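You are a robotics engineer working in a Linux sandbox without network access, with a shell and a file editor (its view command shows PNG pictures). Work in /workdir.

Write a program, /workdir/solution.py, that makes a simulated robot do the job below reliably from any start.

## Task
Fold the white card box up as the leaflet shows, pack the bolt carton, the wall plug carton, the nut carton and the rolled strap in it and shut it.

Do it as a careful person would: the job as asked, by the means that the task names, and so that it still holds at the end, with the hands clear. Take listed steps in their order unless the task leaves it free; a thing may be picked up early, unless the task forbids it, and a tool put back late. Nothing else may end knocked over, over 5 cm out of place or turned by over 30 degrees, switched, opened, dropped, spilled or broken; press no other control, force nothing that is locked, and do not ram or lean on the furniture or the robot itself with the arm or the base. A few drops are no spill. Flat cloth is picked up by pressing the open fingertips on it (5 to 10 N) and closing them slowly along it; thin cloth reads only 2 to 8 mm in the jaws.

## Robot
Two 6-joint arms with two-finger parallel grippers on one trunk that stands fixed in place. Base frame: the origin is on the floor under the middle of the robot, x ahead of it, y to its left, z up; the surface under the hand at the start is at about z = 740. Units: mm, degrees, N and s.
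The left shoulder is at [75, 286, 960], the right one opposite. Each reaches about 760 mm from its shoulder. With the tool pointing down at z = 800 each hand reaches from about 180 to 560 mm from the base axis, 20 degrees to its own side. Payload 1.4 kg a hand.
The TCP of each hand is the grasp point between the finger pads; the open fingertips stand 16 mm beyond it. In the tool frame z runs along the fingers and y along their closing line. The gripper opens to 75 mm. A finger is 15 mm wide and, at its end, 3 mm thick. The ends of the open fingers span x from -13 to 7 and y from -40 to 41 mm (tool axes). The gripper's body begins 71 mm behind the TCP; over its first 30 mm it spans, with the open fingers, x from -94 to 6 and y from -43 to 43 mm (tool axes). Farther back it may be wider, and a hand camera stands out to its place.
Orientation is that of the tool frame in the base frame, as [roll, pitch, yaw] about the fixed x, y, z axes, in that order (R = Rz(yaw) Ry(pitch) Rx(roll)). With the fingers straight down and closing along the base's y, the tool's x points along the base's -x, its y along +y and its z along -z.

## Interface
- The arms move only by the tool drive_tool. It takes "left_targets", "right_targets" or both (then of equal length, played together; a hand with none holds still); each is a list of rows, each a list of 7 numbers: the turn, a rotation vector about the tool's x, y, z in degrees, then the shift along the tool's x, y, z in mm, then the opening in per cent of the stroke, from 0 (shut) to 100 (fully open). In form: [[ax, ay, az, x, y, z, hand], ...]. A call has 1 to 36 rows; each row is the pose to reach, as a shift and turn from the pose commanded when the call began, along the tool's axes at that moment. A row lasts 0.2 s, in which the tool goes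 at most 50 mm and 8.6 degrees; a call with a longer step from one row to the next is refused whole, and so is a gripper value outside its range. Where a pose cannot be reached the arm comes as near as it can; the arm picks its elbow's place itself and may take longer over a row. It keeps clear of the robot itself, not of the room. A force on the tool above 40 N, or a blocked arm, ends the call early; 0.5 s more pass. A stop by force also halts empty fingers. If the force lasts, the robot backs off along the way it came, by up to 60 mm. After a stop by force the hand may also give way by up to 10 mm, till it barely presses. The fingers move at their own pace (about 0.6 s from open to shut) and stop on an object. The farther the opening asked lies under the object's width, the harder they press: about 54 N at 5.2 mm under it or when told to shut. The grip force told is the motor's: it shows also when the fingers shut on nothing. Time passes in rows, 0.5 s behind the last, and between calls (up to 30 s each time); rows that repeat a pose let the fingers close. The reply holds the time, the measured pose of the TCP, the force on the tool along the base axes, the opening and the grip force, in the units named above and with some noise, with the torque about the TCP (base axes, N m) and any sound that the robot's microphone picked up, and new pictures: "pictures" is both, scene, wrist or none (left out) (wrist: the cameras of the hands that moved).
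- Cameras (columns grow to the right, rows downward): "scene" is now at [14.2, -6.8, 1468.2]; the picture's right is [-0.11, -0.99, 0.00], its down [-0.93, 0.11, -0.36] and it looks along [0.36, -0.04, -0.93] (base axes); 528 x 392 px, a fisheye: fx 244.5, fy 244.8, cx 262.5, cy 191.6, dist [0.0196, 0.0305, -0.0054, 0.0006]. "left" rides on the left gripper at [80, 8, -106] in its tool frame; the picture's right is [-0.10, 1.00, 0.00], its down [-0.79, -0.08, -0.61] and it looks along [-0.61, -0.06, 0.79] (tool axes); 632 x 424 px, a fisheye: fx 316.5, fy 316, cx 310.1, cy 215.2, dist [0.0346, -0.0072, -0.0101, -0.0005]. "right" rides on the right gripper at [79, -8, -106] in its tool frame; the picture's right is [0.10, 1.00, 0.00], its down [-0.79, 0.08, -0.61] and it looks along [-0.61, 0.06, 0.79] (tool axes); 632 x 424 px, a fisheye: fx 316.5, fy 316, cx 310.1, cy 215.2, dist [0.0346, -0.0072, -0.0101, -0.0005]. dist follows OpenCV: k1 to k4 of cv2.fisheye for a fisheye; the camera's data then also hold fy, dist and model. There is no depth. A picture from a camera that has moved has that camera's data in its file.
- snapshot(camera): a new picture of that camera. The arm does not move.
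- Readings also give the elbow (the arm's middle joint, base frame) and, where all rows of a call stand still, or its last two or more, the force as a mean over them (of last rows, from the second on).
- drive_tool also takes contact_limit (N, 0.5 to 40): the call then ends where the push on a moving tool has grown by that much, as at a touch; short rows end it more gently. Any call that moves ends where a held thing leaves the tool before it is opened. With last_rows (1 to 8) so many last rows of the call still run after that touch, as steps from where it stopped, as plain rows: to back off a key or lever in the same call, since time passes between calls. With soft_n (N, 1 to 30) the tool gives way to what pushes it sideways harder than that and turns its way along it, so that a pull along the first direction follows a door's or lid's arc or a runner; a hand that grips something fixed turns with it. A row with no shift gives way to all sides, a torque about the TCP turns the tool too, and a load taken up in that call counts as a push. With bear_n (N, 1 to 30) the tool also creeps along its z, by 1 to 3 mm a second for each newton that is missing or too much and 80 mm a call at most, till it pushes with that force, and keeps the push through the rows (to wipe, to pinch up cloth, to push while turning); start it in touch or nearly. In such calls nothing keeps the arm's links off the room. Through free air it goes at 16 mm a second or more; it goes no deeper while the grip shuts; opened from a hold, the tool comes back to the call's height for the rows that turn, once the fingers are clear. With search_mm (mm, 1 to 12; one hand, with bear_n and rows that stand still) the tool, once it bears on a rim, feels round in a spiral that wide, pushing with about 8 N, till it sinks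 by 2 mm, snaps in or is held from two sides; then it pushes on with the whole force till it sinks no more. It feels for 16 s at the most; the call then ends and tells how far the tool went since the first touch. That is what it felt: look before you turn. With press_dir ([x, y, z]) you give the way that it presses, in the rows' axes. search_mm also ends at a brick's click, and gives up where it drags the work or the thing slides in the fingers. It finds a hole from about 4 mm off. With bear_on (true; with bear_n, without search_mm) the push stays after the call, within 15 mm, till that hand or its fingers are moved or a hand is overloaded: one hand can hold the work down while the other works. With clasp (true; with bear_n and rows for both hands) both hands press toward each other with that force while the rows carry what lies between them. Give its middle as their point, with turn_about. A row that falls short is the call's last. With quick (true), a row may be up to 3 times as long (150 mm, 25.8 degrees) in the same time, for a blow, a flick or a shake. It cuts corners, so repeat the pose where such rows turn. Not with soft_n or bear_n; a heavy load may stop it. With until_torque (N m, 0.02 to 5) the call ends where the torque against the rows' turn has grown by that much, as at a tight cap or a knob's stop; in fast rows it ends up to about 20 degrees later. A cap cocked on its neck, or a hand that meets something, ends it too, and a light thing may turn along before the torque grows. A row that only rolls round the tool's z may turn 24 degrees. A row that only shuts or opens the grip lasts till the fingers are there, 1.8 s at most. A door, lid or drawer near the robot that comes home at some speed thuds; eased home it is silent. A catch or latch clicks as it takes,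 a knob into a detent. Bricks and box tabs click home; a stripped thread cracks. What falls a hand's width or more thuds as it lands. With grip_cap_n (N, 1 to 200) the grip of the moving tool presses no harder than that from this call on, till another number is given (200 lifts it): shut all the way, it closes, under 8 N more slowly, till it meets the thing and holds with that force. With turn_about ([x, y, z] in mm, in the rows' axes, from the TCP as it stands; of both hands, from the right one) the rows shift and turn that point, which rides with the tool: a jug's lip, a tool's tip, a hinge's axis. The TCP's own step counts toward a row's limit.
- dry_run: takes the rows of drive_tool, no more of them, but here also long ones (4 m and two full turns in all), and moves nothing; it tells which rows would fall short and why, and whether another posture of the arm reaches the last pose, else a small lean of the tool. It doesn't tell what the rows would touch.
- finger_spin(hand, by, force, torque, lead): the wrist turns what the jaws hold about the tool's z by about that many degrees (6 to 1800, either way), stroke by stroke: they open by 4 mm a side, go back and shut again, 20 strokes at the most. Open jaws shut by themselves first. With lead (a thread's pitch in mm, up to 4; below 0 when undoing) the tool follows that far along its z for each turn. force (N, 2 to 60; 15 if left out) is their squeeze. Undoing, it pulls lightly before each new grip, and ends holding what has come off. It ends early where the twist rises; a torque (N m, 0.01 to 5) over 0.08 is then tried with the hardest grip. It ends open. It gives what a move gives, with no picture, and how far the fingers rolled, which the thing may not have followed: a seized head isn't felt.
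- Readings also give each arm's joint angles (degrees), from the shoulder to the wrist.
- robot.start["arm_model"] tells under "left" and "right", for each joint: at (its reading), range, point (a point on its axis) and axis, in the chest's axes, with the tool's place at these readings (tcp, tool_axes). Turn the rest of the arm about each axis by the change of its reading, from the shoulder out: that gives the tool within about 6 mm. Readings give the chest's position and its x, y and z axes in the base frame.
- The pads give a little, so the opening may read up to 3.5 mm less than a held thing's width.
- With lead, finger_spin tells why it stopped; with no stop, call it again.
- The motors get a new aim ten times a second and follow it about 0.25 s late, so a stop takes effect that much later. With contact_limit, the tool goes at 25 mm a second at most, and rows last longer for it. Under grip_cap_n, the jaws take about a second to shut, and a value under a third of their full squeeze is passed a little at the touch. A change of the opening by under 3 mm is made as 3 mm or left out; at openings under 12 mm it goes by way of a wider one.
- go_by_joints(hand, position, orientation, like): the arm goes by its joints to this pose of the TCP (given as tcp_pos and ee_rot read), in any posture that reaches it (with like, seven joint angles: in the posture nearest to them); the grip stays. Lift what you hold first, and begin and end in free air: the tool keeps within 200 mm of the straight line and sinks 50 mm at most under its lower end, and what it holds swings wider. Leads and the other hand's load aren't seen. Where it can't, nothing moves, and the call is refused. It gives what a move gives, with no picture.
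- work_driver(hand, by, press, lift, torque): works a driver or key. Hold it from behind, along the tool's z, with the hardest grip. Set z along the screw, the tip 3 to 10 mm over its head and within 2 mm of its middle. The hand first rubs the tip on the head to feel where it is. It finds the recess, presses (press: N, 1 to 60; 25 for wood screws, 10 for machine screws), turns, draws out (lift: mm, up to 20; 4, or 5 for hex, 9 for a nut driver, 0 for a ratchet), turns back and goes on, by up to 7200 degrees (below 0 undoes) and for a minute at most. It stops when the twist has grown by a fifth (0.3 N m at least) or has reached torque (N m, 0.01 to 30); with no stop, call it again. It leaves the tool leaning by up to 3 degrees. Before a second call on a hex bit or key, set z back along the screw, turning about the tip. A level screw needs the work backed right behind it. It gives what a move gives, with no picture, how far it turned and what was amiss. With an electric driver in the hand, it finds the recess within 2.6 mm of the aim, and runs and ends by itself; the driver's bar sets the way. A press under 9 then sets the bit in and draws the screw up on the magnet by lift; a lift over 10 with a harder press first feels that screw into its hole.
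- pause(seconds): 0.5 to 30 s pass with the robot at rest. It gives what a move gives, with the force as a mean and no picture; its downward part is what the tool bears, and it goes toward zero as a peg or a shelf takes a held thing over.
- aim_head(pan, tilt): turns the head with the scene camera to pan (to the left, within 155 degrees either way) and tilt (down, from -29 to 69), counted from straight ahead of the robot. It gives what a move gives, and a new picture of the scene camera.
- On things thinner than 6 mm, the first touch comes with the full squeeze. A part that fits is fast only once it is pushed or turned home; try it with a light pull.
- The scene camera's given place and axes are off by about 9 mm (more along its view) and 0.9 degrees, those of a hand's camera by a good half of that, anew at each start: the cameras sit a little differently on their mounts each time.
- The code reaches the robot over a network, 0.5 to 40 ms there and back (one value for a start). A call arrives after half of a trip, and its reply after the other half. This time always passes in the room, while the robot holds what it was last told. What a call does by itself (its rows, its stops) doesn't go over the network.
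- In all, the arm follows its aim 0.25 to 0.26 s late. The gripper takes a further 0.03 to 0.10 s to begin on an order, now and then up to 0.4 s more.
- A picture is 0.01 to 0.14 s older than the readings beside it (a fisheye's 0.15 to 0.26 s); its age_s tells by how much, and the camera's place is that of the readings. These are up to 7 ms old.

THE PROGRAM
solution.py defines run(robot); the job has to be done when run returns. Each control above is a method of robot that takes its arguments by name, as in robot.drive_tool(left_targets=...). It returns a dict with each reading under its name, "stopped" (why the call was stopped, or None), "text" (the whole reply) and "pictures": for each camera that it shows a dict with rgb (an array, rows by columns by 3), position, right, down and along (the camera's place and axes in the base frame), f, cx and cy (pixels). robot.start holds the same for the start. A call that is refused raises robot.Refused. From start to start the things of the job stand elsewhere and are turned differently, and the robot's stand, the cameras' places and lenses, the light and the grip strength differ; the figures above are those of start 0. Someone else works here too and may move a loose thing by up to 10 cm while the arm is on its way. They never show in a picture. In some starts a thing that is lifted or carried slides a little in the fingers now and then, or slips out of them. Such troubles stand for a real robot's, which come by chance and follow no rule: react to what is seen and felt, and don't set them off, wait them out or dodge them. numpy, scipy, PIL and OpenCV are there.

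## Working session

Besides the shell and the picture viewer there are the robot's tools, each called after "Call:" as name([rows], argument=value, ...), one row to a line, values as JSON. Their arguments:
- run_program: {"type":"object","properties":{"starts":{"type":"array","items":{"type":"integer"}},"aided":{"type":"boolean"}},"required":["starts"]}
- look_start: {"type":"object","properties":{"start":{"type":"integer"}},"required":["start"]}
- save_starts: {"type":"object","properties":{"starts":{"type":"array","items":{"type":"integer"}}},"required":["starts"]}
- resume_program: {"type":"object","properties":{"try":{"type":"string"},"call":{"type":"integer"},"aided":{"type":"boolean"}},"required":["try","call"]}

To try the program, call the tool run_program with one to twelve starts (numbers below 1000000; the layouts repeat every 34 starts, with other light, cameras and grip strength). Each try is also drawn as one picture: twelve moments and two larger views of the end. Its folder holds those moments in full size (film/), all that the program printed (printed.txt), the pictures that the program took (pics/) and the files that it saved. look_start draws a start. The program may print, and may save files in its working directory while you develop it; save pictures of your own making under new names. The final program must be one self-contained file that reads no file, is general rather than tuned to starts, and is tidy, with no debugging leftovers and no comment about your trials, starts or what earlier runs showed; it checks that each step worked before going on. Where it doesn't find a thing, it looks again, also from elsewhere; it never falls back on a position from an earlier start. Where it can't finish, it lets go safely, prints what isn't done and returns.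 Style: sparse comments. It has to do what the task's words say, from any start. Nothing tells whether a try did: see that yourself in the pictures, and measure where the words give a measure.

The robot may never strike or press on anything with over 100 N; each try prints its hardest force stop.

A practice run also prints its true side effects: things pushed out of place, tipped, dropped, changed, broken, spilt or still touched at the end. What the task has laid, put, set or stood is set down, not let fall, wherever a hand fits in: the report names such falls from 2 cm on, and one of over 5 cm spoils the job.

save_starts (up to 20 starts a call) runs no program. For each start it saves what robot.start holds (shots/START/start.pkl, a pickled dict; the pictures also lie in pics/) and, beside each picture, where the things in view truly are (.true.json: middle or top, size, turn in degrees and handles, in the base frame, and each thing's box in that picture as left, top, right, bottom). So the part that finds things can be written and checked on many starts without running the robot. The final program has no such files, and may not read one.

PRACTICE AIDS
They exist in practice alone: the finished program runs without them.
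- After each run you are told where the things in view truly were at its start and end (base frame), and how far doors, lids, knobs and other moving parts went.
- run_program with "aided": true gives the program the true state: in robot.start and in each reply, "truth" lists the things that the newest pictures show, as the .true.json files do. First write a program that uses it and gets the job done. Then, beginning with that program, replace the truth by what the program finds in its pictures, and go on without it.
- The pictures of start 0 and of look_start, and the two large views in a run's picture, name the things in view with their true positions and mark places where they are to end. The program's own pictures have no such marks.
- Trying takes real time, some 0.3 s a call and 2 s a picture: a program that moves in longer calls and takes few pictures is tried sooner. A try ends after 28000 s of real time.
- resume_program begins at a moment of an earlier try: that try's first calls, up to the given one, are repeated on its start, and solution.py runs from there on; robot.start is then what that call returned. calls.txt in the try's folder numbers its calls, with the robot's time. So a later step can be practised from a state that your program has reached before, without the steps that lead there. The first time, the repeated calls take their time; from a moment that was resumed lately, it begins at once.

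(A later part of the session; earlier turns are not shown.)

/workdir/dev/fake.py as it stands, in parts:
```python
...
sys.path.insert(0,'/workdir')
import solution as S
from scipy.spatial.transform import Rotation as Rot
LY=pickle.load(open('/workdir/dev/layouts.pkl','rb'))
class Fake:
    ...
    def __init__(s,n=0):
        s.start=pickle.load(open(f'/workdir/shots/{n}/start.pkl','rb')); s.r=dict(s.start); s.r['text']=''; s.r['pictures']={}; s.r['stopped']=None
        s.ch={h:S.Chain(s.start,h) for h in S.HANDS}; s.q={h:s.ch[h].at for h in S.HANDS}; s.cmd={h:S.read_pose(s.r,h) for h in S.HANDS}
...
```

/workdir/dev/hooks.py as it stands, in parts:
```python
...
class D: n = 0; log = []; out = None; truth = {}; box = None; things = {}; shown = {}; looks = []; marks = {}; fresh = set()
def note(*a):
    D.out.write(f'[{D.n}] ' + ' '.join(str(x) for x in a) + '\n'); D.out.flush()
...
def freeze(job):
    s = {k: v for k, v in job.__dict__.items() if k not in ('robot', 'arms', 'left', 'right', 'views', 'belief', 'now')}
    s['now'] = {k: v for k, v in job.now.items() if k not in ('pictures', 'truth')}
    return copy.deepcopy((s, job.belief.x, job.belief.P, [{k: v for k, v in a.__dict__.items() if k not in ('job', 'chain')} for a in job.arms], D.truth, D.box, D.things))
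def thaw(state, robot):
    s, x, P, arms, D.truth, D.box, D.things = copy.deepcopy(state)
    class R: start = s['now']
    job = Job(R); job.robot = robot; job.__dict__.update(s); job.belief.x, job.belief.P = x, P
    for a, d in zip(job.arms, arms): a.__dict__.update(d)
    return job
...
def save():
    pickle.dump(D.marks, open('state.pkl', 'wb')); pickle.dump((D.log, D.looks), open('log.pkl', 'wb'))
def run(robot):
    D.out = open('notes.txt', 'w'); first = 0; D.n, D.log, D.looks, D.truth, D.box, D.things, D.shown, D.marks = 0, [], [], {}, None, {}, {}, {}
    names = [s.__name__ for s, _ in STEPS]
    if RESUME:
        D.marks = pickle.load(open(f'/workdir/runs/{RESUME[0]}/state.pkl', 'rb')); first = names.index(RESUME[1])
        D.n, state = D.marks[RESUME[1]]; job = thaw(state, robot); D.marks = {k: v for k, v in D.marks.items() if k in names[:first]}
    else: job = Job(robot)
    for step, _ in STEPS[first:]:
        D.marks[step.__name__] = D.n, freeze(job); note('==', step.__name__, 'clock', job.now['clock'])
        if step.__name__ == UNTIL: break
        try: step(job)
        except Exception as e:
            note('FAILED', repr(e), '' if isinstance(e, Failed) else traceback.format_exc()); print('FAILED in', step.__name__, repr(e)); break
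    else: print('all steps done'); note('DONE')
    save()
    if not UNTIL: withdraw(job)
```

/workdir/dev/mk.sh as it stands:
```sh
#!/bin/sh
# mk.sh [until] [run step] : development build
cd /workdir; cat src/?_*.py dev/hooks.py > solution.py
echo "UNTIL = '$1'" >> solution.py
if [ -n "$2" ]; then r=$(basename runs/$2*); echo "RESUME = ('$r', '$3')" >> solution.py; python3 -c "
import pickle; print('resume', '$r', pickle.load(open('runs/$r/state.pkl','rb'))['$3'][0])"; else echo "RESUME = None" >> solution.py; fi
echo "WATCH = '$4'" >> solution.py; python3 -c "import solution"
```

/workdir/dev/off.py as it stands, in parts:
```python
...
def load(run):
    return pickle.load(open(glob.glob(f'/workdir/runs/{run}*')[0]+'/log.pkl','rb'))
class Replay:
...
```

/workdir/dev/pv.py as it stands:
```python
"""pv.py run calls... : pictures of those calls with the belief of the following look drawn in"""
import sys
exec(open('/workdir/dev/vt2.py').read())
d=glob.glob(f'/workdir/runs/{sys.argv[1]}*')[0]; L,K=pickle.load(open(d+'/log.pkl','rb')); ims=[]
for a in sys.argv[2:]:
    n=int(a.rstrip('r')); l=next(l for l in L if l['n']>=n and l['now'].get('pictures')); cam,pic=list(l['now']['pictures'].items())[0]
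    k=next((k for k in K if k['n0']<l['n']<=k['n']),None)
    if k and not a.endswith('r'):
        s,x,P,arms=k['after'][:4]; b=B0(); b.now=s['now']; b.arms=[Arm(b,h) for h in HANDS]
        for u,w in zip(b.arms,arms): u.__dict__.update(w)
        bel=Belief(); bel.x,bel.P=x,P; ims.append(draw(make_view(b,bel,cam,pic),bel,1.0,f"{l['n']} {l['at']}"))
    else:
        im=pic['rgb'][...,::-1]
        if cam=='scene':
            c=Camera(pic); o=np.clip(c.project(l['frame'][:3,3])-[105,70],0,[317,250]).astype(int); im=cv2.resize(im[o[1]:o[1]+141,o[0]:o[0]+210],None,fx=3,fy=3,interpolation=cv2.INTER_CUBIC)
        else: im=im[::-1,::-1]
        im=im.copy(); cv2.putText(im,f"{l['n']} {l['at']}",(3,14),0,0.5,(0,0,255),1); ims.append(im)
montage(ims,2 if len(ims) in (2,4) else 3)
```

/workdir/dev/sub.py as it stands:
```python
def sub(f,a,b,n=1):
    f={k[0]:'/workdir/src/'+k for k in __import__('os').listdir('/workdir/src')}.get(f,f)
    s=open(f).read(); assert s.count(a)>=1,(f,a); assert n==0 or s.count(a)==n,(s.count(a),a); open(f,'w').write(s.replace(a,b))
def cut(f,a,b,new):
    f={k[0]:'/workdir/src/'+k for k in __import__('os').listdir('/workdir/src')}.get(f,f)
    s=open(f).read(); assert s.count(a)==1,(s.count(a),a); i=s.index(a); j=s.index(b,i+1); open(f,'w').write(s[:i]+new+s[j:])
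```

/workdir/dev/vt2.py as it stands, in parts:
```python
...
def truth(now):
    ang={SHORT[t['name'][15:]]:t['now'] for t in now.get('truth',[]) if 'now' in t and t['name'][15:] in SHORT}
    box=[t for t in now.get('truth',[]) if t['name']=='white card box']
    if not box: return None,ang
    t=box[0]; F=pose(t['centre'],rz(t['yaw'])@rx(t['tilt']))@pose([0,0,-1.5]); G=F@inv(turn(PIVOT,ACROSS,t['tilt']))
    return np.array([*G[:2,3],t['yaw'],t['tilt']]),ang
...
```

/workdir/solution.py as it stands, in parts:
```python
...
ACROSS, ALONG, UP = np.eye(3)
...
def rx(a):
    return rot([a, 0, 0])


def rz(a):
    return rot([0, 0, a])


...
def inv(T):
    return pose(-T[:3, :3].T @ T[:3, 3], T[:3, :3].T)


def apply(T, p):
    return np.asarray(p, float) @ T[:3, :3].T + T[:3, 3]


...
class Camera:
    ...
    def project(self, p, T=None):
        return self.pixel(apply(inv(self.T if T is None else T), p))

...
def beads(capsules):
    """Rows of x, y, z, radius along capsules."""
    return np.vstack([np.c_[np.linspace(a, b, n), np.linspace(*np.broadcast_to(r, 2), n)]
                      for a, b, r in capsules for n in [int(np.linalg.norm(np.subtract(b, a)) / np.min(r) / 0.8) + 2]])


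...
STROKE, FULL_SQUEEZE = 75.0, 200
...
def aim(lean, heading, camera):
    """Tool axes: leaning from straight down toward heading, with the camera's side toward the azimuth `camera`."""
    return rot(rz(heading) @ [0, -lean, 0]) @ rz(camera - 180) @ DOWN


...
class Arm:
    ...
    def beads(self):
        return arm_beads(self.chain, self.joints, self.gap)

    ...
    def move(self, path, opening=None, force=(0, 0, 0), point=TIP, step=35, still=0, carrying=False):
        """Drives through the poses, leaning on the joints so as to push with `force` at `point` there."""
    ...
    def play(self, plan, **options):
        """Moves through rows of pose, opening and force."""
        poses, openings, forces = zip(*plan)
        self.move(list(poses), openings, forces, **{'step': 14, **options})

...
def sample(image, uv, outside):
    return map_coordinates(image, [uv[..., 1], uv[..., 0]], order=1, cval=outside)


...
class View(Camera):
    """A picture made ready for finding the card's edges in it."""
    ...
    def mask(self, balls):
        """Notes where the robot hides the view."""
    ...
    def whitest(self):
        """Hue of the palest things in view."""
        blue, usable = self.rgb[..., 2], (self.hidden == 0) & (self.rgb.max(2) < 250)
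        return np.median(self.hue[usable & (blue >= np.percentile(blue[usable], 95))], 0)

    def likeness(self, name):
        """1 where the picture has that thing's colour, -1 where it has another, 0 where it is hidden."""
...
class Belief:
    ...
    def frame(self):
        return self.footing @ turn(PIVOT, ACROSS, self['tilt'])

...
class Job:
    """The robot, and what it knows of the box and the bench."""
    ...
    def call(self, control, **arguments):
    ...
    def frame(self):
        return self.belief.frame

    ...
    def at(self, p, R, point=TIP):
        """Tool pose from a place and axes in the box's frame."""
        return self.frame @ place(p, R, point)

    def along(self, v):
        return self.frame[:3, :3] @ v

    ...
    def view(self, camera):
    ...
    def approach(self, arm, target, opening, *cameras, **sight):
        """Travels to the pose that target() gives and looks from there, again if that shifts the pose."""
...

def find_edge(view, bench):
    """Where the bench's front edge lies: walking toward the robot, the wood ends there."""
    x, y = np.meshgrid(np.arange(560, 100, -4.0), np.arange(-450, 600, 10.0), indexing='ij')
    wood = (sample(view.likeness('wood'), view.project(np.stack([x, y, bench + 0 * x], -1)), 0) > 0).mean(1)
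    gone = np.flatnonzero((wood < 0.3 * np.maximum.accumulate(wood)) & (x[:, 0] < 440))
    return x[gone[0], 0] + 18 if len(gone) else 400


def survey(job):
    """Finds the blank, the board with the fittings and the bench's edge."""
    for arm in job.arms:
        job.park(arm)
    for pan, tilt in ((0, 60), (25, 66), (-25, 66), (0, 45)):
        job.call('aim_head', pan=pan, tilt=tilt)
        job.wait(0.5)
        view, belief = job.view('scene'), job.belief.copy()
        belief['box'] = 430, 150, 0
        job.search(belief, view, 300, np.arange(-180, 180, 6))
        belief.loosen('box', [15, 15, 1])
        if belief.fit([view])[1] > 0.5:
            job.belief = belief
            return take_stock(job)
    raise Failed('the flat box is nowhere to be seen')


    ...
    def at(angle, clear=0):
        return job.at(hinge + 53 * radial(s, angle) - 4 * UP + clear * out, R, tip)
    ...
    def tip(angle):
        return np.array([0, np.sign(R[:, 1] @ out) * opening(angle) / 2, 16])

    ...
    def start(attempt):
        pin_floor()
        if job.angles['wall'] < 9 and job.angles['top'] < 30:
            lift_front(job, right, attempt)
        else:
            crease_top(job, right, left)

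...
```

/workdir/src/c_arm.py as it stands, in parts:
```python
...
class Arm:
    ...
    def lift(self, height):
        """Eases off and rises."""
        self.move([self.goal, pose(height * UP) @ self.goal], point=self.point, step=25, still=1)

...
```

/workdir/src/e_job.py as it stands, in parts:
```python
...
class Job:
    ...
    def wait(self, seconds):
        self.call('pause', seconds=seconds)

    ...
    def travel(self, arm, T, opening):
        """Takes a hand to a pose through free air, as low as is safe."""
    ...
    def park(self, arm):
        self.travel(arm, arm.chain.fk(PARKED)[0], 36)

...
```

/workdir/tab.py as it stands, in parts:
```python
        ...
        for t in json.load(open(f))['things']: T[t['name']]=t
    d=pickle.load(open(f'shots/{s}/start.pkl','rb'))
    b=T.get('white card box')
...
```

View /workdir/pics/e.png

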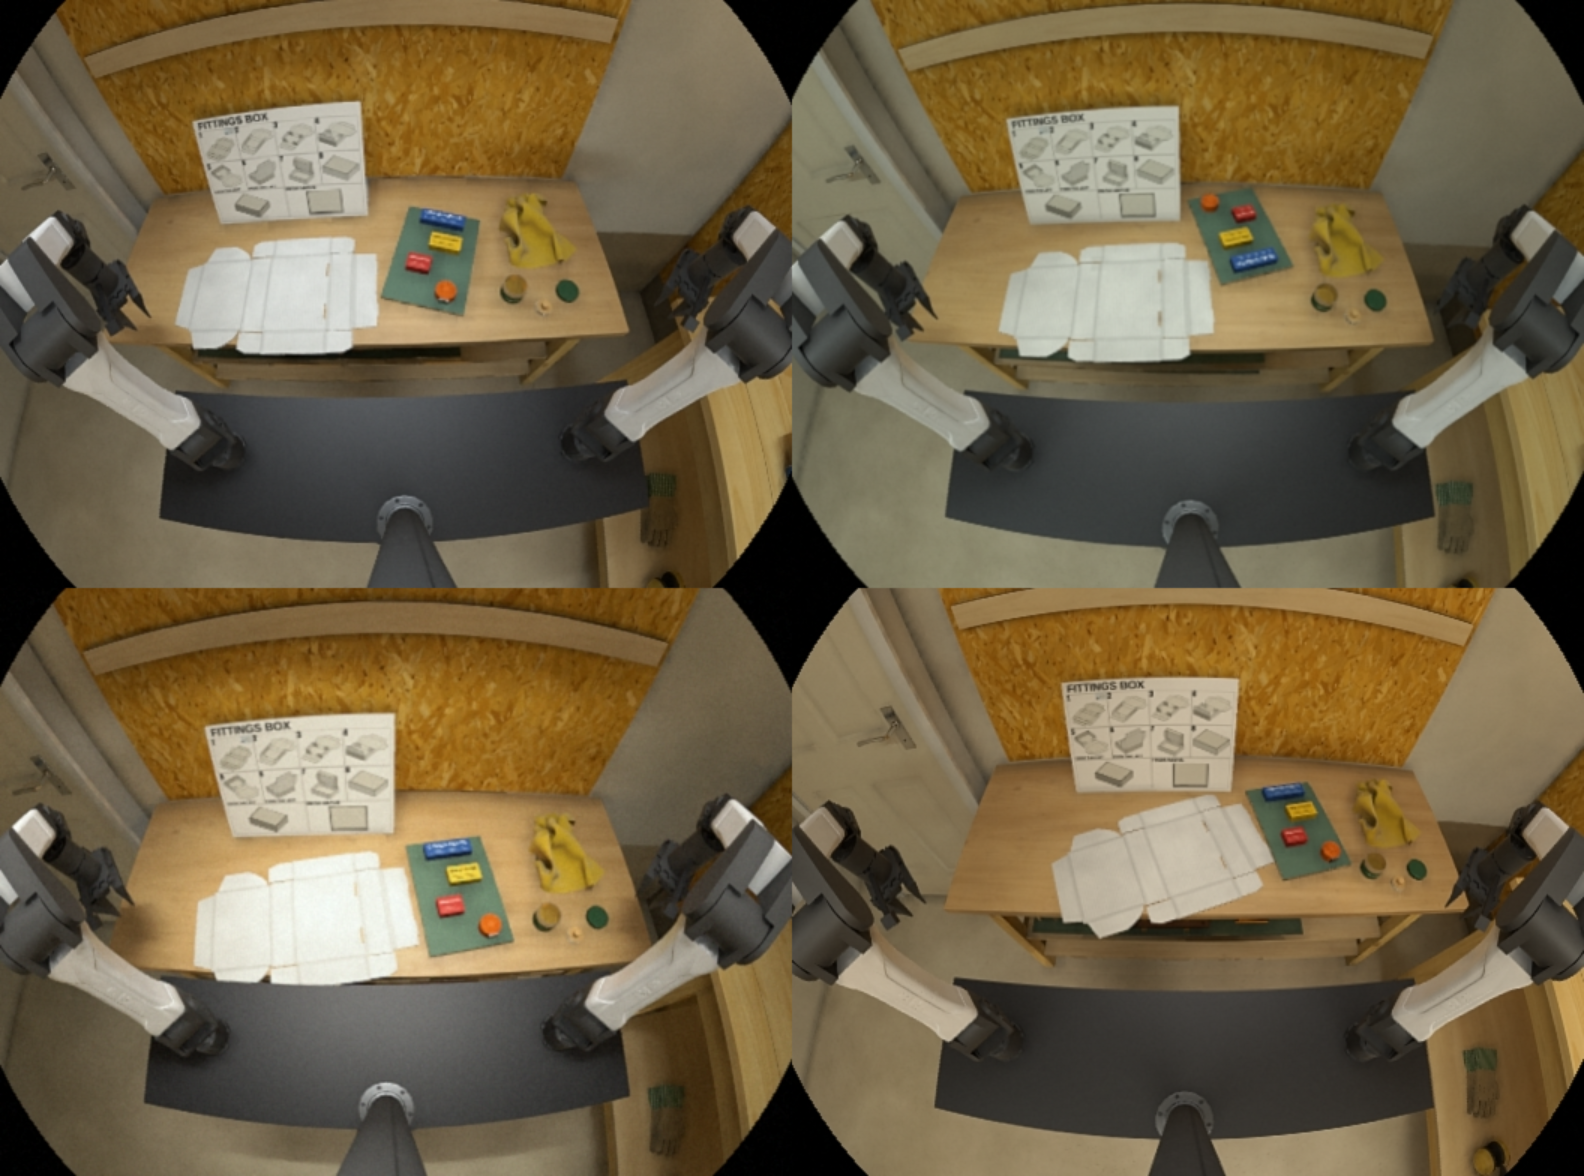

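```bash
cd /workdir && cat > /tmp/e.py <<'E'
exec(open('/workdir/dev/sub.py').read())
cut('f','def find_edge','def survey','''def find_edge(view, bench):
    """Where the bench's front edge lies: the first line across at which the wood gives way to something darker."""
    x, y = np.meshgrid(np.arange(460, 120, -3.0), np.arange(-450, 600, 10.0), indexing='ij')
    uv = view.project(np.stack([x, y, bench + 0 * x], -1))
    level, wood = np.log(sample(view.rgb[..., 0] + 10.0, uv, 255)), sample(view.likeness('wood'), uv, 0) > 0
    drops = ((level[:-6] - level[6:] > 0.18) & wood[:-6]).mean(1)
    first = np.argmax(drops > 0.55 * drops.max())
    return x[first + 3 + drops[first:first + 6].argmax(), 0]


''')
E
python3 /tmp/e.py; cat > /tmp/t.py <<'E'
exec(open('/workdir/dev/off.py').read())
LY=pickle.load(open('dev/layouts.pkl','rb'))
def edge(pic,r):
    class R: start=r
    job=Job(R); v=View(pic,None); v.mask(np.vstack([a.beads() for a in job.arms])); v.white=v.whitest(); return find_edge(v,740)
print([(n,LY[n]['edge'],round(edge(r['pictures']['scene'],r)-(LY[n]['edge'] or 210))) for n in range(34) for r in [pickle.load(open(f'shots/{n}/start.pkl','rb'))]])
for s in (1,8,10,16):
    L,K=load(f'063_start{s}'); r=pickle.load(open(f'shots/{s}/start.pkl','rb'))
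    for l in L:
        r={**r,**l['now']}
        if l['at'].startswith('view<take_stock'): print(s,LY[s]['edge'],edge(l['now']['pictures']['scene'],r))
E
python3 /tmp/t.py
cat > dev/exp.sh <<'E'
#!/bin/sh
# exp.sh run call file : runs file's exp(job) from the state after the look that ended at that call
cd /workdir; r=$(basename runs/$1*); cat src/?_*.py dev/hooks.py $3 > solution.py
cat >> solution.py <<F

def run(robot):
    D.out = open('notes.txt', 'w'); D.log, D.looks, D.shown, D.marks = [], [], {}, {}
    L, K = pickle.load(open('/workdir/runs/$r/log.pkl', 'rb')); D.n = $2
    job = thaw(next(k for k in K if k['n'] == $2)['after'], robot)
    try: exp(job)
    except Exception as e: note('FAILED', traceback.format_exc()); print('FAILED', repr(e))
    save()
F
python3 -c "import solution"; echo resume $r $2
E
cat > /tmp/x.py <<'E'
def exp(job):
    arm, s = job.left, 1
    for lean, tilt, yaw, push, depth in [(8,0,0,12,-4),(8,8,8,9,-4),(8,-8,-8,9,-4),(8,8,-8,9,-4),(8,-8,8,9,-4),(0,0,0,9,-4),(16,0,0,9,-4),(3,8,8,9,-4),(16,8,8,9,-4),(16,-8,-8,9,-4)]:
        R = rz(yaw) @ rx(tilt) @ aim(lean, 180, 90); tip = np.array([0, -np.sign(R[:,1] @ -ACROSS) * STROKE / 2, 16])
        tip[0] = max((7, -5), key=lambda x: -(R @ [x, 0, 0])[2]) if tilt else 0
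        edge, inward = np.array([154.5, 10, 0]), -ACROSS
        beside = edge - 7 * inward
        job.approach(arm, lambda: job.at(beside + 16 * UP, R, tip), STROKE, loose={'far side': 1})
        arm.move(job.at(beside + depth * UP, R, tip), step=9, point=tip, still=1)
        def st(): return apply(inv(job.frame) @ arm.tool, tip), job.frame[:3,:3].T @ arm.force
        a = st()
        hs = [depth, depth, *np.arange(depth, 1, 0.8), 2, 4, 6, 8]
        plan = [(job.at([*edge[:2], z], R, tip), STROKE, min(1, 0.5 + 0.5 * i) * push * job.along(inward)) for i, z in enumerate(hs)]
        arm.play(plan[:3], step=8, point=tip, still=1); b = st(); job.call('snapshot', camera='left'); t1 = D.truth['far side']
        arm.play(plan[3:], step=8, point=tip, still=1); c = st(); job.call('snapshot', camera='left')
        print((lean, tilt, yaw, push, depth), 'lowlead', (R @ [np.sign(tip[0]),0,0])[0] < 0, 'down', *a, 'pushed', *b, round(t1,1), 'up', *c, 'ANGLE', round(D.truth['far side'],1), D.box[:3])
        arm.move([job.at(edge + 8 * UP, R, tip), job.at(edge + [8, 0, 10], R, tip), job.at(edge + [8, 0, 18], R, tip)], point=tip)
E
sh dev/exp.sh 063_start8 78 /tmp/x.py
```

```text
[(0, 310.0, -3), (1, 310.0, 21), (2, 260.0, 8), (3, 260.0, -1), (4, 260.0, -13), (5, 310.0, -6), (6, 310.0, -9), (7, 260.0, -16), (8, 310.0, 0), (9, 260.0, -7), (10, 210.0, 22), (11, 310.0, -18), (12, 260.0, -16), (13, 260.0, 8), (14, 260.0, -4), (15, 260.0, -13), (16, 360.0, -8), (17, 260.0, 2), (18, 310.0, -9), (19, 310.0, -3), (20, 310.0, 6), (21, 210.0, 13), (22, 260.0, -7), (23, 260.0, 11), (24, 210.0, 13), (25, 310.0, -9), (26, 310.0, -9), (27, 360.0, -26), (28, 310.0, 30), (29, 310.0, 3), (30, 210.0, 1), (31, 310.0, 0), (32, 210.0, 7), (33, 310.0, -12)]
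1 310.0 211.0
8 310.0 307.0
8 310.0 307.0
10 210.0 211.0
16 360.0 352.0
16 360.0 355.0
resume 063_start8 78
```

Call:
resume_program(try="063_start8", call=78, aided=true)

```text
start 8: the program ran to its end; ended at 222 s after 64 calls; force stops 0; side effects: fittings box is still touched; picture: runs/064_start8/film.png
truly, at the start (base frame, mm): white card box middle [430.0, 139.0, 741.0], turned 2.0 degrees; bolt carton middle [522.0, -155.0, 763.0], turned 106.0 degrees; white card box inside top [430.0, 141.0, 743.0], turned 2.0 degrees; wall plug carton middle [586.0, -115.0, 763.0], turned 106.0 degrees; nut carton middle [669.0, -143.0, 763.0], turned 106.0 degrees; rolled strap middle [707.0, -54.0, 763.0], turned 106.0 degrees; wax tin lid middle [420.0, -460.0, 746.0], turned -90.0 degrees; wax pad middle [380.0, -388.0, 750.0], turned -90.0 degrees; white card box left side middle [302.0, 134.0, 741.0], turned to -0.0 degrees (shut 90.0, open 0.0); white card box left back ear middle [298.0, 236.0, 741.0], turned to 0.0 degrees (shut 90.0, open 0.0); white card box left front ear middle [306.0, 31.0, 741.0], turned to -0.0 degrees (shut 90.0, open 0.0); wax tin middle [420.0, -315.0, 761.0], turned -90.0 degrees; white card box back wall middle [426.0, 242.0, 741.0], turned to -0.0 degrees (shut 90.0, open 0.0); white card box front wall middle [434.0, 36.0, 741.0], turned to -0.0 degrees (shut 90.0, open 0.0); white card box wall top middle [436.0, 6.0, 741.0], turned to -0.0 degrees (shut 90.0, open 0.0); white card box left lid wing middle [305.0, 339.0, 741.0], turned to 0.0 degrees (shut 90.0, open 0.0)
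truly, at the end (base frame, mm): white card box middle [369.0, 250.0, 741.0], turned 0.0 degrees; white card box inside top [369.0, 252.0, 743.0], turned 0.0 degrees; wall plug carton middle [586.0, -115.0, 763.0], turned 106.0 degrees; nut carton middle [669.0, -143.0, 763.0], turned 106.0 degrees; rolled strap middle [707.0, -54.0, 763.0], turned 106.0 degrees; white card box front wall middle [370.0, 147.0, 742.0], turned to 0.1 degrees (shut 90.0, open 0.0); white card box right side middle [497.0, 251.0, 742.0], turned to -0.0 degrees (shut 90.0, open 0.0); white card box wall top middle [370.0, 117.0, 742.0], turned to -0.1 degrees (shut 90.0, open 0.0); white card box inner wall middle [370.0, 88.0, 742.0], turned to -0.0 degrees (shut 90.0, open 0.0); white card box left front ear middle [263.0, 147.0, 767.0], turned to -1.3 degrees (shut 90.0, open 0.0); white card box right back ear middle [496.0, 354.0, 742.0], turned to 0.2 degrees (shut 90.0, open 0.0); white card box right front ear middle [498.0, 149.0, 742.0], turned to 0.2 degrees (shut 90.0, open 0.0); white card box left side middle [262.0, 250.0, 768.0], turned to 78.3 degrees (shut 90.0, open 0.0); white card box back wall middle [368.0, 354.0, 742.0], turned to 0.0 degrees (shut 90.0, open 0.0); white card box left back ear middle [261.0, 352.0, 767.0], turned to -1.3 degrees (shut 90.0, open 0.0); white card box right lid wing middle [485.0, 456.0, 742.0], turned to 0.0 degrees (shut 90.0, open 0.0)
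truly, parts that move: white card box left side turns from 90 (shut) to 0 (open) degrees: -0 at the start, -0 to 135.1 on the way, 78.3 at the end; white card box left back ear turns from 90 (shut) to 0 (open) degrees: 0 at the start, -1.5 to 0.2 on the way, -1.3 at the end; white card box left front ear turns from 90 (shut) to 0 (open) degrees: -0 at the start, -1.6 to -0 on the way, -1.3 at the end; white card box back wall turns from 90 (shut) to 0 (open) degrees: -0 at the start, -0 to 0.1 on the way, 0 at the end; white card box front wall turns from 90 (shut) to 0 (open) degrees: -0 at the start, -0 to 0.1 on the way, 0.1 at the end; white card box wall top turns from 90 (shut) to 0 (open) degrees: -0 at the start, -0.1 to -0 on the way, -0.1 at the end; white card box left lid wing turns from 90 (shut) to 0 (open) degrees: 0 at the start, 0 to 0 on the way, -0 at the end; white card box lid flap turns from 90 (shut) to 0 (open) degrees: 0 at the start, 0 to 0 on the way, 0 at the end
(8, 0, 0, 12, -4) lowlead False down [162.7   9.8  -2.4] [-2.2  0.6  5.5] pushed [160.1   9.   -1.3] [ 9.  -0.4  6. ] 0.3 up [160.4  10.2   5.8] [ 7.6  1.5 -2. ] ANGLE 6.2 [372. 249.  -1.]
(8, 8, 8, 9, -4) lowlead False down [158.6  11.   -1.3] [-1.3 -0.2  7.1] pushed [158.7  12.   -1.3] [7.9 0.2 5.8] 0.0 up [127.4  11.4   7.6] [ 3.3 -1.  -0. ] ANGLE -0.0 [371. 250.   0.]
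(8, -8, -8, 9, -4) lowlead False down [158.4  10.6  -1.8] [-1.1 -0.9  8.2] pushed [161.8   8.4  -1.4] [ 7.2 -0.5  7. ] -0.0 up [124.2  12.7   4.8] [ 1.2 -0.8 -1.1] ANGLE -0.0 [371. 250.   0.]
(8, 8, -8, 9, -4) lowlead True down [158.5  11.9  -1.3] [-3.2 -0.1  6.8] pushed [157.5  11.4  -1. ] [ 6.5 -0.3  5.9] -0.0 up [157.3  10.5   7.9] [ 6.2  1.  -2.3] ANGLE 8.5 [370. 250.   0.]
(8, -8, 8, 9, -4) lowlead True down [158.5   9.5  -1.5] [-3.6 -1.9 11.9] pushed [160.    8.8  -0.3] [ 5.  -0.6  6.2] 0.0 up [158.9   8.7   6.5] [ 6.7  0.7 -1.3] ANGLE 5.7 [370. 250.   0.]
(0, 0, 0, 9, -4) lowlead False down [156.5  11.7  -0.8] [-0.1 -1.9 11.9] pushed [159.3  10.9   2.6] [ 8.1 -0.1  9.6] 0.2 up [127.8  14.3   3.8] [ 1.7  0.6 -0.7] ANGLE -0.0 [370. 250.   0.]
(16, 0, 0, 9, -4) lowlead False down [158.7  10.5  -1. ] [-1.4 -0.3  6.9] pushed [157.4   9.3  -1.3] [ 8.5 -0.9  6.6] -0.0 up [133.7  12.2   9.6] [ 2.1 -0.8 -0.4] ANGLE 0.7 [370. 250.   0.]
(3, 8, 8, 9, -4) lowlead False down [158.4  12.6  -2. ] [-0.5 -1.5  9.4] pushed [158.8  11.   -0.4] [ 7.6 -1.2  7.3] 0.7 up [126.9  11.7   6.1] [ 2.5 -0.4 -2. ] ANGLE -0.0 [369. 250.   0.]
FAILED Failed('the left arm cannot reach [504. 241. 786.]')
```

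```bash
cd /workdir && python3 dev/lg.py 063_start1/ 205 222 r wall,top,inner | cut -c1-200; grep -n "fold_front" -A22 runs/063_start16/notes.txt | grep -v LOW | cut -c1-170 | head -24
```

```text
50:[151] == fold_front clock 319.1
51-[154] approach<hold<pin_floor l q 47 0.79 [386 249   7   0] err [ 6.6 -2.6 -0.4 -0. ]
52-[157] approach<catch<lift_front r q 39 0.68 [386 250   7   0] err [ 6.8 -1.6 -0.4 -0. ]
53:[161] started<fold_front r q 47 0.71 [386 252   7   0] err [ 7.  -0.4 -0.1 -0. ] wall=17(16)
54:[172] started<fold_front r q 25 0.51 [386 252   7   0] err [ 7.7  1.5  0.2 -0. ] wall=9(8) top=51(53)
55-[174] approach<hold<pin_floor l q 50 0.76 [385 251   7   0] err [ 6.9 -0.3  0.2 -0. ]
56:[188] rolled<fold_front r q 39 0.52 [385 252   7   0] err [ 8.   1.7  0.2 -0. ] wall=88(90) top=77(78) inner=112(101)* ns=87(89) fs=87(89)
57:[192] approach<press_tabs<fold_front l q 25 0.51 [385 251   7   0] err [ 7.9  1.6  0.1 -0. ] inner=102(101)
58:[193]   !! press_tabs<fold_front heard: click, click
59:[198] locked<fold_front l q 26 0.56 [384 252   7   0] err [ 6.4  3.2  0.3 -0. ] top=88(90) inner=91(90)
60-[198] == fold_back clock 413.7
61-[200] approach<take_wall<fold_back l q 28 0.52 [383 247   7   0] err [ 5.  -2.3 -0.2 -0. ]
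62-[206] fold_back l q 35 0.74 [425 191   0   0] err [ 6.5 -2.5  0.4 -0. ]
63-[209] approach<take_wall<fold_back r q 54 0.77 [426 192   0   0] err [ 8.4 -2.1 -0.1  0. ]
64-[222] check<fold_back slr q 60 0.81 [421 190  -1   0] err [ 5.2 -0.5  0.2 -0.2] back=38
65-[223] == fold_wings clock 473.7
66-[227] fold_wings sr q 36 0.54 [405 213  59  19] err [ 7.   2.6  0.6 -0.1]
67-[230] approach<fold_wing<fold_wings l q 25 0.82 [405 213  59  19] err [ 8.1  2.5 -0.3  0. ] back=41
68-[239] check<fold_wings ls q 59 0.67 [401 216  58  21] err [ 7.9  3.8 -0.5  0.7] lid=-5(-2) nw=81(84)
69-[241] approach<fold_wing<fold_wings l q 29 0.72 [400 216  59  21] err [7.7 3.9 0.2 0.6] lid=-8(-2)
70-[250] check<fold_wings ls q 84 0.74 [401 215  60  21] err [ 7.4  2.7  0.7 -0.5] fw=83(86)
71-[252] == fold_flap clock 551.7
72-[255] fold_flap sr q 46 0.62 [419 211  28  -1] err [ 9.2  3.5  0.1 -1.6] back=38(38) lid=-0(-1)
73-[257] approach<bend_flap<fold_flap l q 39 0.74 [418 211  28  -1] err [ 8.   3.7 -0.3 -1.6] flap=-3(-1)Traceback (most recent call last):
  File "/workdir/dev/lg.py", line 6, in <module>
    d=glob.glob(f'/workdir/runs/{sys.argv[1]}*')[0]; L,K=pickle.load(open(d+'/log.pkl','rb'))
                                                                     ~~~~^^^^^^^^^^^^^^^^^^^
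NotADirectoryError: [Errno 20] Not a directory: '/workdir/runs/063_start1/state.pkl/log.pkl'
```

```bash
cd /workdir && grep -v LOW runs/063_start16/notes.txt | cut -c1-170 | grep -v calibrate | awk '/== fold_back/{p=1} /== prepare/{p=1} /== fold_ears/{p=0} p' | head -90; grep LOW runs/063_start16/notes.txt | cut -c1-130 | awk '{print $4,$5}' | sort | uniq -c
```

```text
[6] == prepare clock 9.5
[21] approach<hold<drag l q 36 0.85 [516 -13  19   0] err [ 0.3 -7.3 -0.5 -0. ]
[27] check<drag_blank<prepare ls q 71 0.87 [388 200   6   0] err [ 4.6 -2.4 -1.  -0. ]
[29] approach<hold<drag l q 30 0.88 [388 199   6   0] err [ 4.8 -3.2 -1.1 -0. ]
[35] check<drag_blank<prepare ls q 59 0.81 [364 239   3   0] err [ 5.  -3.5 -0.2 -0. ]
[62] prepare s q 26 0.80 [364 240   3   0] err [ 5.5 -1.6  0.1 -0. ]
[63] take_stock<prepare spot bolt carton scene [ 696. -262.  753.] ('err', array([-0.2,  1.5,  1.2]), 3, 'tilt', 0)
[63] take_stock<prepare spot wall plug carton scene [ 633. -298.  753.] ('err', array([2.8, 1.8, 1.2]), 7, 'tilt', 0)
[63] take_stock<prepare spot nut carton scene [ 554. -267.  753.] ('err', array([6.4, 1.3, 1.2]), -4, 'tilt', 0)
[63] take_stock<prepare spot rolled strap scene [ 512. -352.  753.] ('err', array([5.7, 1.9, 1.2]), 77, 'tilt', 0)
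[66] approach<hold<drag l q 29 0.87 [364 240   3   0] err [ 5.1 -1.8  0.1 -0. ]
[72] check<drag_blank<prepare ls q 62 0.88 [391 244   3   0] err [ 5.2 -1.9 -0.2 -0. ]
[72] == fold_sides clock 122.1
[74] approach<hold<fold_sides r q 26 0.94 [391 243   3   0] err [ 5.2 -2.6 -0.4 -0. ]
[77] approach<catch<lift_side l q 28 0.77 [392 244   2   0] err [ 6.2 -2.9 -0.6 -0. ]
[81] check<fold_sides l q 23 0.71 [392 245   2   0] err [ 2.6 -2.3  0.9 -0. ] ns=37(27)*
[87] check<fold_sides l q 34 0.68 [394 246   1   0] err [ 2.8 -2.3  0.8 -0. ] ns=80(79)
[89] approach<catch<lift_side l q 40 0.86 [396 246   0   0] err [ 5.  -2.5  0.4 -0. ]
[93] check<fold_sides l q 35 0.82 [395 246   2   0] err [ 9.2 -3.7 -2.  -0. ] fs=-4(2)*
[95] approach<catch<lift_side l q 40 0.88 [394 247   3   0] err [ 8.  -2.6 -1.4 -0. ] fs=-1(2)
[99] check<fold_sides l q 32 0.74 [394 248   4   0] err [11.8 -3.4 -1.9 -0. ] fs=27(17)*
[105] check<fold_sides l q 39 0.58 [392 249   5   0] err [10.8 -2.3 -1.  -0. ] fs=81(81)
[198] == fold_back clock 413.7
[200] approach<take_wall<fold_back l q 28 0.52 [383 247   7   0] err [ 5.  -2.3 -0.2 -0. ]
[206] fold_back l q 35 0.74 [425 191   0   0] err [ 6.5 -2.5  0.4 -0. ]
[209] approach<take_wall<fold_back r q 54 0.77 [426 192   0   0] err [ 8.4 -2.1 -0.1  0. ]
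[222] check<fold_back slr q 60 0.81 [421 190  -1   0] err [ 5.2 -0.5  0.2 -0.2] back=38
[223] == fold_wings clock 473.7
[227] fold_wings sr q 36 0.54 [405 213  59  19] err [ 7.   2.6  0.6 -0.1]
[230] approach<fold_wing<fold_wings l q 25 0.82 [405 213  59  19] err [ 8.1  2.5 -0.3  0. ] back=41
[239] check<fold_wings ls q 59 0.67 [401 216  58  21] err [ 7.9  3.8 -0.5  0.7] lid=-5(-2) nw=81(84)
[241] approach<fold_wing<fold_wings l q 29 0.72 [400 216  59  21] err [7.7 3.9 0.2 0.6] lid=-8(-2)
[250] check<fold_wings ls q 84 0.74 [401 215  60  21] err [ 7.4  2.7  0.7 -0.5] fw=83(86)
[252] == fold_flap clock 551.7
[255] fold_flap sr q 46 0.62 [419 211  28  -1] err [ 9.2  3.5  0.1 -1.6] back=38(38) lid=-0(-1)
[257] approach<bend_flap<fold_flap l q 39 0.74 [418 211  28  -1] err [ 8.   3.7 -0.3 -1.6] flap=-3(-1)
[269] check<fold_flap ls q 74 0.73 [416 210  27  -1] err [ 7.2  3.3  0.3 -1.5] back=30 lid=26(24) flap=55(58)
[270] == pack clock 597.4
[275] pack rs q 80 0.66 [423  85  37   0] err [7.  2.8 0.  0. ]
[276] search_item<pack spot bolt carton scene [ 701. -257.  753.] ('err', array([4.7, 7.1, 1.2]), 3, 'tilt', 0)
[277] search_item<pack spot wall plug carton scene False False
[279] search_item<pack spot wall plug carton scene [ 638. -293.  753.] ('err', array([7.7, 7.4, 1.2]), 7, 'tilt', 0)
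[280] search_item<pack spot nut carton scene [ 558. -261.  753.] ('err', array([9.9, 6.9, 1.2]), 0, 'tilt', 0)
[281] search_item<pack spot rolled strap scene [ 517. -347.  753.] ('err', array([10.6,  6.8,  1.2]), 77, 'tilt', 0)
[283] hover<carry<pack spot rolled strap right [ 512. -358.  753.] ('err', array([ 5.8, -4.4,  1.2]), 77, 'tilt', 0)
[288] carry<pack r q 33 0.59 [423  82  37   0] err [ 7.   0.4 -0.3  0. ]
[292] check<pack spot rolled strap right [492.  99. 744.] ('err', array([4.2, 1. , 0.6]), 40, 'tilt', 0)
[294] hover<carry<pack spot nut carton right [ 556. -258.  753.] ('err', array([7.9, 9.7, 1.2]), 3, 'tilt', 0)
[299] carry<pack r q 35 0.56 [425  78  37   0] err [ 7.1  0.  -0.3  0. ]
[303] check<pack spot nut carton right [427. 116. 744.] ('err', array([ 3.8, -2. ,  0.6]), 0, 'tilt', 0)
[305] hover<pull<carry spot wall plug carton right [ 638. -297.  753.] ('err', array([7.7, 3.4, 1.2]), 3, 'tilt', 0)
[311] pull<carry<pack spot wall plug carton right [ 513. -267.  741.] ('err', array([ 12.3,  -3.9, -11.4]), 0, 'tilt', 0)
[312] check<pack spot wall plug carton right [ 509. -261.  753.] ('err', array([7.5, 2.5, 0.6]), 2, 'tilt', 0)
[314] hover<carry<pack spot wall plug carton right [ 511. -261.  753.] ('err', array([9.5, 2.5, 0.6]), 0, 'tilt', 0)
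[319] carry<pack r q 59 0.67 [429  81  37   0] err [ 7.2 -0.6 -0.4  0. ]
[323] check<pack spot wall plug carton right [365.  71. 744.] ('err', array([ 3.8, -0.8,  0.6]), 2, 'tilt', 0)
[325] hover<pull<carry spot bolt carton right [ 699. -257.  753.] ('err', array([3.5, 7.1, 1.2]), 3, 'tilt', 0)
[331] pull<carry<pack spot bolt carton right False False
[332] search_item<pull<carry spot bolt carton scene [ 680. -264.  753.] ('err', array([17.6,  5. , -5.8]), 3, 'tilt', 90)
[333] check<pack spot bolt carton right [ 672. -268.  753.] ('err', array([ 9.6,  1. , -5.8]), 0, 'tilt', 90)
[335] hover<pull<carry spot bolt carton right [ 673. -269.  753.] ('err', array([10.8, -0.2, -5.8]), 5, 'tilt', 90)
[341] pull<carry<pack spot bolt carton right [ 650. -272.  753.] ('err', array([4.1, 2.9, 1.2]), 2, 'tilt', 180)
[342] check<pack spot bolt carton right [ 650. -273.  753.] ('err', array([4.1, 2.1, 1.2]), 2, 'tilt', 180)
[344] hover<pull<carry spot bolt carton right [ 653. -274.  753.] ('err', array([7.3, 1.3, 1.2]), 2, 'tilt', 180)
[350] pull<carry<pack spot bolt carton right [ 512. -256.  753.] ('err', array([8.7, 2.9, 1.2]), 1, 'tilt', 180)
[351] check<pack spot bolt carton right [ 511. -256.  753.] ('err', array([8.3, 3.3, 1.2]), 1, 'tilt', 180)
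[353] hover<carry<pack spot bolt carton right [ 513. -256.  753.] ('err', array([9.5, 2.9, 1.2]), -1, 'tilt', 180)
[358] carry<pack r q 51 0.64 [429  81  37   0] err [ 7.3 -1.2 -0.3  0. ]
[362] check<pack spot bolt carton right [414.  36. 744.] ('err', array([ 4. , -3. ,  0.7]), -1, 'tilt', 180)
[362] == shut clock 754.5
[364] approach<take_wall<close r q 47 0.57 [431  85  37   0] err [ 8.7  2.7 -0.2  0. ]
[371] close<shut rs q 70 0.69 [418 167   5   0] err [6.6 2.1 0.6 0. ] flap=63(58)
[381] tuck_flap<close<shut rs q 34 0.66 [418 171   4   0] err [6.6 2.2 0.4 0. ] back=91(90) lid=58(59) flap=60(57) nw=83(87)
[387] tucked<close<shut rs q 31 0.62 [416 171   5   0] err [5.1 2.3 0.8 0. ] lid=75(83)* flap=91(93) nw=83(88)
[393] is_shut<shut rs q 45 0.97 [418 170   4   0] err [7.1 1.5 0.3 0. ] back=88(88) lid=92(93) flap=87(86) nw=83(88)
[393] DONE
      8 pull<carry<pack right
```

```bash
cd /workdir && sed -i "s#glob.glob(f'/workdir/runs/{sys.argv\[1\]}\*')\[0\]#sorted(glob.glob(f'/workdir/runs/{sys.argv[1]}*'))[0]#" dev/lg.py dev/pv.py; sed -i "s#glob.glob(f'/workdir/runs/{run}\*')\[0\]#sorted(glob.glob(f'/workdir/runs/{run}*'))[0]#" dev/off.py; sed -i 's#r=$(basename runs/$1\*)#r=$(basename $(ls -d runs/$1* | head -1))#' dev/exp.sh; sed -i 's#r=$(basename runs/$2\*)#r=$(basename $(ls -d runs/$2* | head -1))#' dev/mk.sh
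python3 dev/lg.py 063_start1 207 222 r wall,top,inner | cut -c1-200; python3 dev/lg.py 063_start16 176 194 r wall,top,inner | cut -c1-200;  python3 dev/lg.py 058 165 190 r wall,top,inner | cut -c1-200 | grep -A14 roll_front | head -16
```

```text
207 drive travel<roll_front<roll r: at[-15 -167 13] err[-0 1 1] F[-2 -2 1] gap 0.0
208 drive roll_front<roll<fold_front r: at[-17 -141 1] err[-2 -1 0] F[-2 -0 0] gap 0.0
209 drive roll_front<roll<fold_front r: at[-9 -64 30] err[2 1 9] F[-0 -1 4] gap 31.9
210 drive roll_front<roll<fold_front r: at[-10 -66 22] err[1 -1 1] F[-2 -2 4] gap 23.5
211 drive roll_front<roll<fold_front r: at[-11 -71 23] err[-0 1 -0] F[0 1 -1] gap 9.7
212 drive grip<seat_tabs<roll_front r: at[-11 -72 23] err[-0 1 -1] F[2 4 -1] gap 10.1
213 drive seat_tabs<roll_front<roll r: at[-6 -71 14] err[5 2 1] F[-1 0 10] gap 10.5
214 drive seat_tabs<roll_front<roll r: at[-10 -70 13] err[2 2 -2] F[2 3 -1] gap 10.5
215 drive grip<seat_tabs<roll_front r: at[-12 -73 14] err[-0 -0 -1] F[1 2 -1] gap 30.4
216 drive roll_front<roll<fold_front r: at[-31 -71 73] err[1 2 1] F[2 1 -1] gap 30.4
217 drive travel<rolled<fold_front r: at[-41 -131 130] err[-1 -1 -0] F[-1 -1 -1] gap 60.3
218 snaps view<rolled<fold_front right inner=109 wall=90 top=70
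219 drive travel<park<fold_front r: at[-188 -775 163] err[-3 1 -1] F[2 -2 1] gap 36.3
220 drive lift<fold_front r: at[-189 -776 163] err[-3 1 -1] F[2 -2 0] gap 36.3
221 drive travel<approach<press_tabs r: at[-189 -776 163] err[-3 0 -0] F[1 -2 -0] gap 36.3
222 snaps view<approach<press_tabs left inner=62 top=51 wall=50
176 drive travel<roll_front<roll r: at[-15 -166 12] err[-0 2 -1] F[1 0 1] gap 0.0
177 drive roll_front<roll<fold_front r: at[-18 -139 1] err[-3 1 0] F[-3 -7 5] gap 0.0
178 drive roll_front<roll<fold_front r: at[-9 -63 30] err[2 2 9] F[-0 0 4] gap 33.4
179 drive roll_front<roll<fold_front r: at[-10 -67 23] err[1 -2 2] F[-1 -2 6] gap 22.4
180 drive roll_front<roll<fold_front r: at[-10 -70 24] err[1 3 0] F[-2 -4 -2] gap 12.9
181 drive roll_front<roll<fold_front r: at[-12 -71 25] err[-0 1 -2] F[0 -0 -6] gap 9.5
182 drive grip<seat_tabs<roll_front r: at[-12 -71 25] err[-0 1 -1] F[0 -0 -6] gap 9.5
183 drive seat_tabs<roll_front<roll r: at[-9 -73 23] err[2 -0 7] F[-9 -4 24] gap 9.1
184 drive seat_tabs<roll_front<roll r: at[-10 -73 22] err[1 -0 4] F[-2 2 3] gap 9.1
185 drive grip<seat_tabs<roll_front r: at[-11 -74 21] err[0 -1 4] F[-1 -2 1] gap 30.0
186 drive roll_front<roll<fold_front r: at[-32 -72 77] err[-1 2 1] F[-0 0 -1] gap 30.0
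187 drive travel<rolled<fold_front r: at[-42 -132 128] err[-2 -2 -2] F[0 0 -1] gap 60.0
188 snaps view<rolled<fold_front right inner=101 wall=90 top=78
189 drive travel<park<fold_front r: at[-201 -754 166] err[-2 1 0] F[2 -2 0] gap 36.1
190 drive lift<fold_front r: at[-201 -754 166] err[-2 1 0] F[2 -1 1] gap 36.1
191 drive travel<approach<press_tabs r: at[-201 -754 166] err[-3 1 0] F[1 -1 0] gap 36.1
192 snaps view<approach<press_tabs left top=78 inner=101 wall=90
193 drive press_tabs<fold_front r: at[-200 -753 166] err[-3 1 0] F[1 -1 1] gap 36.1 click, click
194 drive press_tabs<fold_front r: at[-200 -753 166] err[-3 1 0] F[1 -1 1] gap 36.1
167 drive travel<roll_front<roll r: at[-16 -166 11] err[-0 2 -1] F[-0 -1 1] gap 0.0
168 drive roll_front<roll<fold_front r: at[-15 -139 1] err[0 1 1] F[-1 0 1] gap 0.0
169 drive roll_front<roll<fold_front r: at[-11 -63 31] err[-0 2 10] F[-1 -1 4] gap 33.6
170 drive roll_front<roll<fold_front r: at[-10 -67 22] err[1 -2 1] F[-3 -5 4] gap 23.4
171 drive roll_front<roll<fold_front r: at[-12 -71 24] err[-1 2 -0] F[2 3 0] gap 11.8
172 drive grip<seat_tabs<roll_front r: at[-12 -73 23] err[-0 -0 -1] F[1 4 -3] gap 9.2
173 drive seat_tabs<roll_front<roll r: at[-8 -71 15] err[3 1 2] F[-3 -2 13] gap 9.4 click, click
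174 drive seat_tabs<roll_front<roll r: at[-9 -72 14] err[2 0 -1] F[3 6 -4] gap 9.4
175 drive grip<seat_tabs<roll_front r: at[-10 -72 13] err[1 1 -2] F[1 0 0] gap 30.4
176 drive roll_front<roll<fold_front r: at[-32 -71 75] err[-1 2 3] F[2 4 -0] gap 30.4
177 drive travel<rolled<fold_front r: at[-40 -133 128] err[-0 -3 -2] F[0 -0 -1] gap 60.2
178 snaps view<rolled<fold_front right inner=99 wall=90 top=80
179 drive travel<park<fold_front r: at[-110 -772 168] err[-4 -0 2] F[-1 1 -1] gap 36.2
180 drive lift<fold_front r: at[-110 -772 168] err[-4 -0 2] F[-1 1 -0] gap 36.2
181 drive travel<approach<press_tabs r: at[-110 -772 168] err[-4 -0 2] F[-1 0 -1] gap 36.2
182 snaps view<approach<press_tabs left top=80 inner=99 wall=90
```

```bash
cd /workdir && cat > /tmp/x.py <<'E'
def exp(job):
    left, right = job.arms
    def show(tag):
        job.call('snapshot', camera='right'); job.call('snapshot', camera='left'); print(tag, job.now['clock'], [D.truth[k] for k in ('wall', 'top', 'inner', 'near side', 'near front ear')], 'gap', right.gap, job.now['right_grasp_force'], job.clicks, D.box)
    show('start'); job.wait(3); show('waited'); job.park(right); show('parked'); left.lift(20); show('lifted'); job.wait(2); show('waited')
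    job.travel(left, job.at([0, -73, 80], aim(0, 0, 90)), STROKE); show('over')
E
sh dev/exp.sh 063_start1 218 /tmp/x.py; python3 dev/pv.py 063_start1 218r 222r
```

```text
resume 063_start1 218
```

Call:
resume_program(try="063_start1", call=218, aided=true)

```text
start 1: the program ran to its end; ended at 449 s after 17 calls; force stops 0; side effects: none; picture: runs/065_start1/film.png
truly, at the start (base frame, mm): white card box middle [439.0, 238.0, 741.0], turned 1.0 degrees; bolt carton middle [625.0, -117.0, 763.0], turned -106.0 degrees; white card box inside top [439.0, 240.0, 743.0], turned 1.0 degrees; wall plug carton middle [550.0, -117.0, 763.0], turned -106.0 degrees; nut carton middle [494.0, -49.0, 763.0], turned -106.0 degrees; rolled strap middle [415.0, -104.0, 763.0], turned -106.0 degrees; white card box left side middle [311.0, 236.0, 741.0], turned to -0.0 degrees (shut 90.0, open 0.0); white card box left front ear middle [313.0, 133.0, 741.0], turned to -0.0 degrees (shut 90.0, open 0.0); white card box front wall middle [441.0, 135.0, 741.0], turned to -0.0 degrees (shut 90.0, open 0.0); white card box left back ear middle [309.0, 338.0, 741.0], turned to 0.0 degrees (shut 90.0, open 0.0); white card box back wall middle [437.0, 341.0, 741.0], turned to -0.0 degrees (shut 90.0, open 0.0); white card box wall top middle [442.0, 105.0, 741.0], turned to -0.0 degrees (shut 90.0, open 0.0); white card box inner wall middle [442.0, 76.0, 741.0], turned to -0.0 degrees (shut 90.0, open 0.0); wax tin middle [420.0, -265.0, 761.0], turned -90.0 degrees; white card box right side middle [567.0, 240.0, 741.0], turned to 0.0 degrees (shut 90.0, open 0.0); fittings board middle [524.0, -89.0, 746.0], turned -106.0 degrees
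truly, at the end (base frame, mm): white card box middle [370.0, 260.0, 741.0], turned 6.0 degrees; bolt carton middle [625.0, -117.0, 763.0], turned -106.0 degrees; white card box inside top [370.0, 262.0, 743.0], turned 6.0 degrees; wall plug carton middle [550.0, -117.0, 763.0], turned -106.0 degrees; nut carton middle [494.0, -49.0, 763.0], turned -106.0 degrees; rolled strap middle [415.0, -104.0, 763.0], turned -106.0 degrees; white card box inner wall middle [379.0, 176.0, 797.0], turned to 62.0 degrees (shut 90.0, open 0.0); white card box front wall middle [380.0, 167.0, 762.0], turned to 49.6 degrees (shut 90.0, open 0.0); white card box right front ear middle [454.0, 194.0, 772.0], turned to 86.9 degrees (shut 90.0, open 0.0); white card box left front ear middle [303.0, 177.0, 772.0], turned to 86.3 degrees (shut 90.0, open 0.0); white card box right side middle [475.0, 271.0, 768.0], turned to 82.0 degrees (shut 90.0, open 0.0); white card box left side middle [266.0, 249.0, 768.0], turned to 82.2 degrees (shut 90.0, open 0.0); white card box right back ear middle [438.0, 342.0, 772.0], turned to 87.6 degrees (shut 90.0, open 0.0); white card box left back ear middle [287.0, 326.0, 772.0], turned to 88.3 degrees (shut 90.0, open 0.0); white card box back wall middle [359.0, 363.0, 742.0], turned to 0.1 degrees (shut 90.0, open 0.0); wax tin lid middle [420.0, -410.0, 746.0], turned -90.0 degrees
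truly, parts that move: white card box left side turns from 90 (shut) to 0 (open) degrees: -0 at the start, -0 to 136.5 on the way, 82.2 at the end; white card box left front ear turns from 90 (shut) to 0 (open) degrees: -0 at the start, -3.9 to 151.6 on the way, 86.3 at the end; white card box front wall turns from 90 (shut) to 0 (open) degrees: -0 at the start, -3.6 to 89.9 on the way, 49.6 at the end; white card box left back ear turns from 90 (shut) to 0 (open) degrees: 0 at the start, -3.9 to 152.1 on the way, 88.3 at the end; white card box back wall turns from 90 (shut) to 0 (open) degrees: -0 at the start, -1.3 to 0.4 on the way, 0.1 at the end; white card box wall top turns from 90 (shut) to 0 (open) degrees: -0 at the start, -0.1 to 95.4 on the way, 50.7 at the end; white card box inner wall turns from 90 (shut) to 0 (open) degrees: -0 at the start, -0 to 108.8 on the way, 62 at the end; white card box right side turns from 90 (shut) to 0 (open) degrees: 0 at the start, 0 to 139.2 on the way, 82 at the end
start 430.3 [89.8, 69.5, 108.6, 88.3, 89.9] gap 60.3 0.0 0 [370. 260.   6.   0.]
waited 434.0 [89.8, 69.6, 108.5, 88.3, 89.9] gap 60.3 0.0 0 [370. 260.   6.   0.]
parked 440.9 [89.8, 69.6, 108.2, 88.3, 89.9] gap 36.3 0.1 0 [370. 260.   6.   0.]
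lifted 442.1 [51.4, 50.7, 62.2, 83.4, 86.3] gap 36.3 0.1 0 [370. 260.   6.   0.]
waited 444.7 [51.4, 50.7, 62.2, 83.3, 86.3] gap 36.3 0.0 0 [370. 260.   6.   0.]
over 449.4 [49.6, 50.7, 62.0, 82.2, 86.3] gap 36.3 0.0 0 [370. 260.   6.   0.]
```

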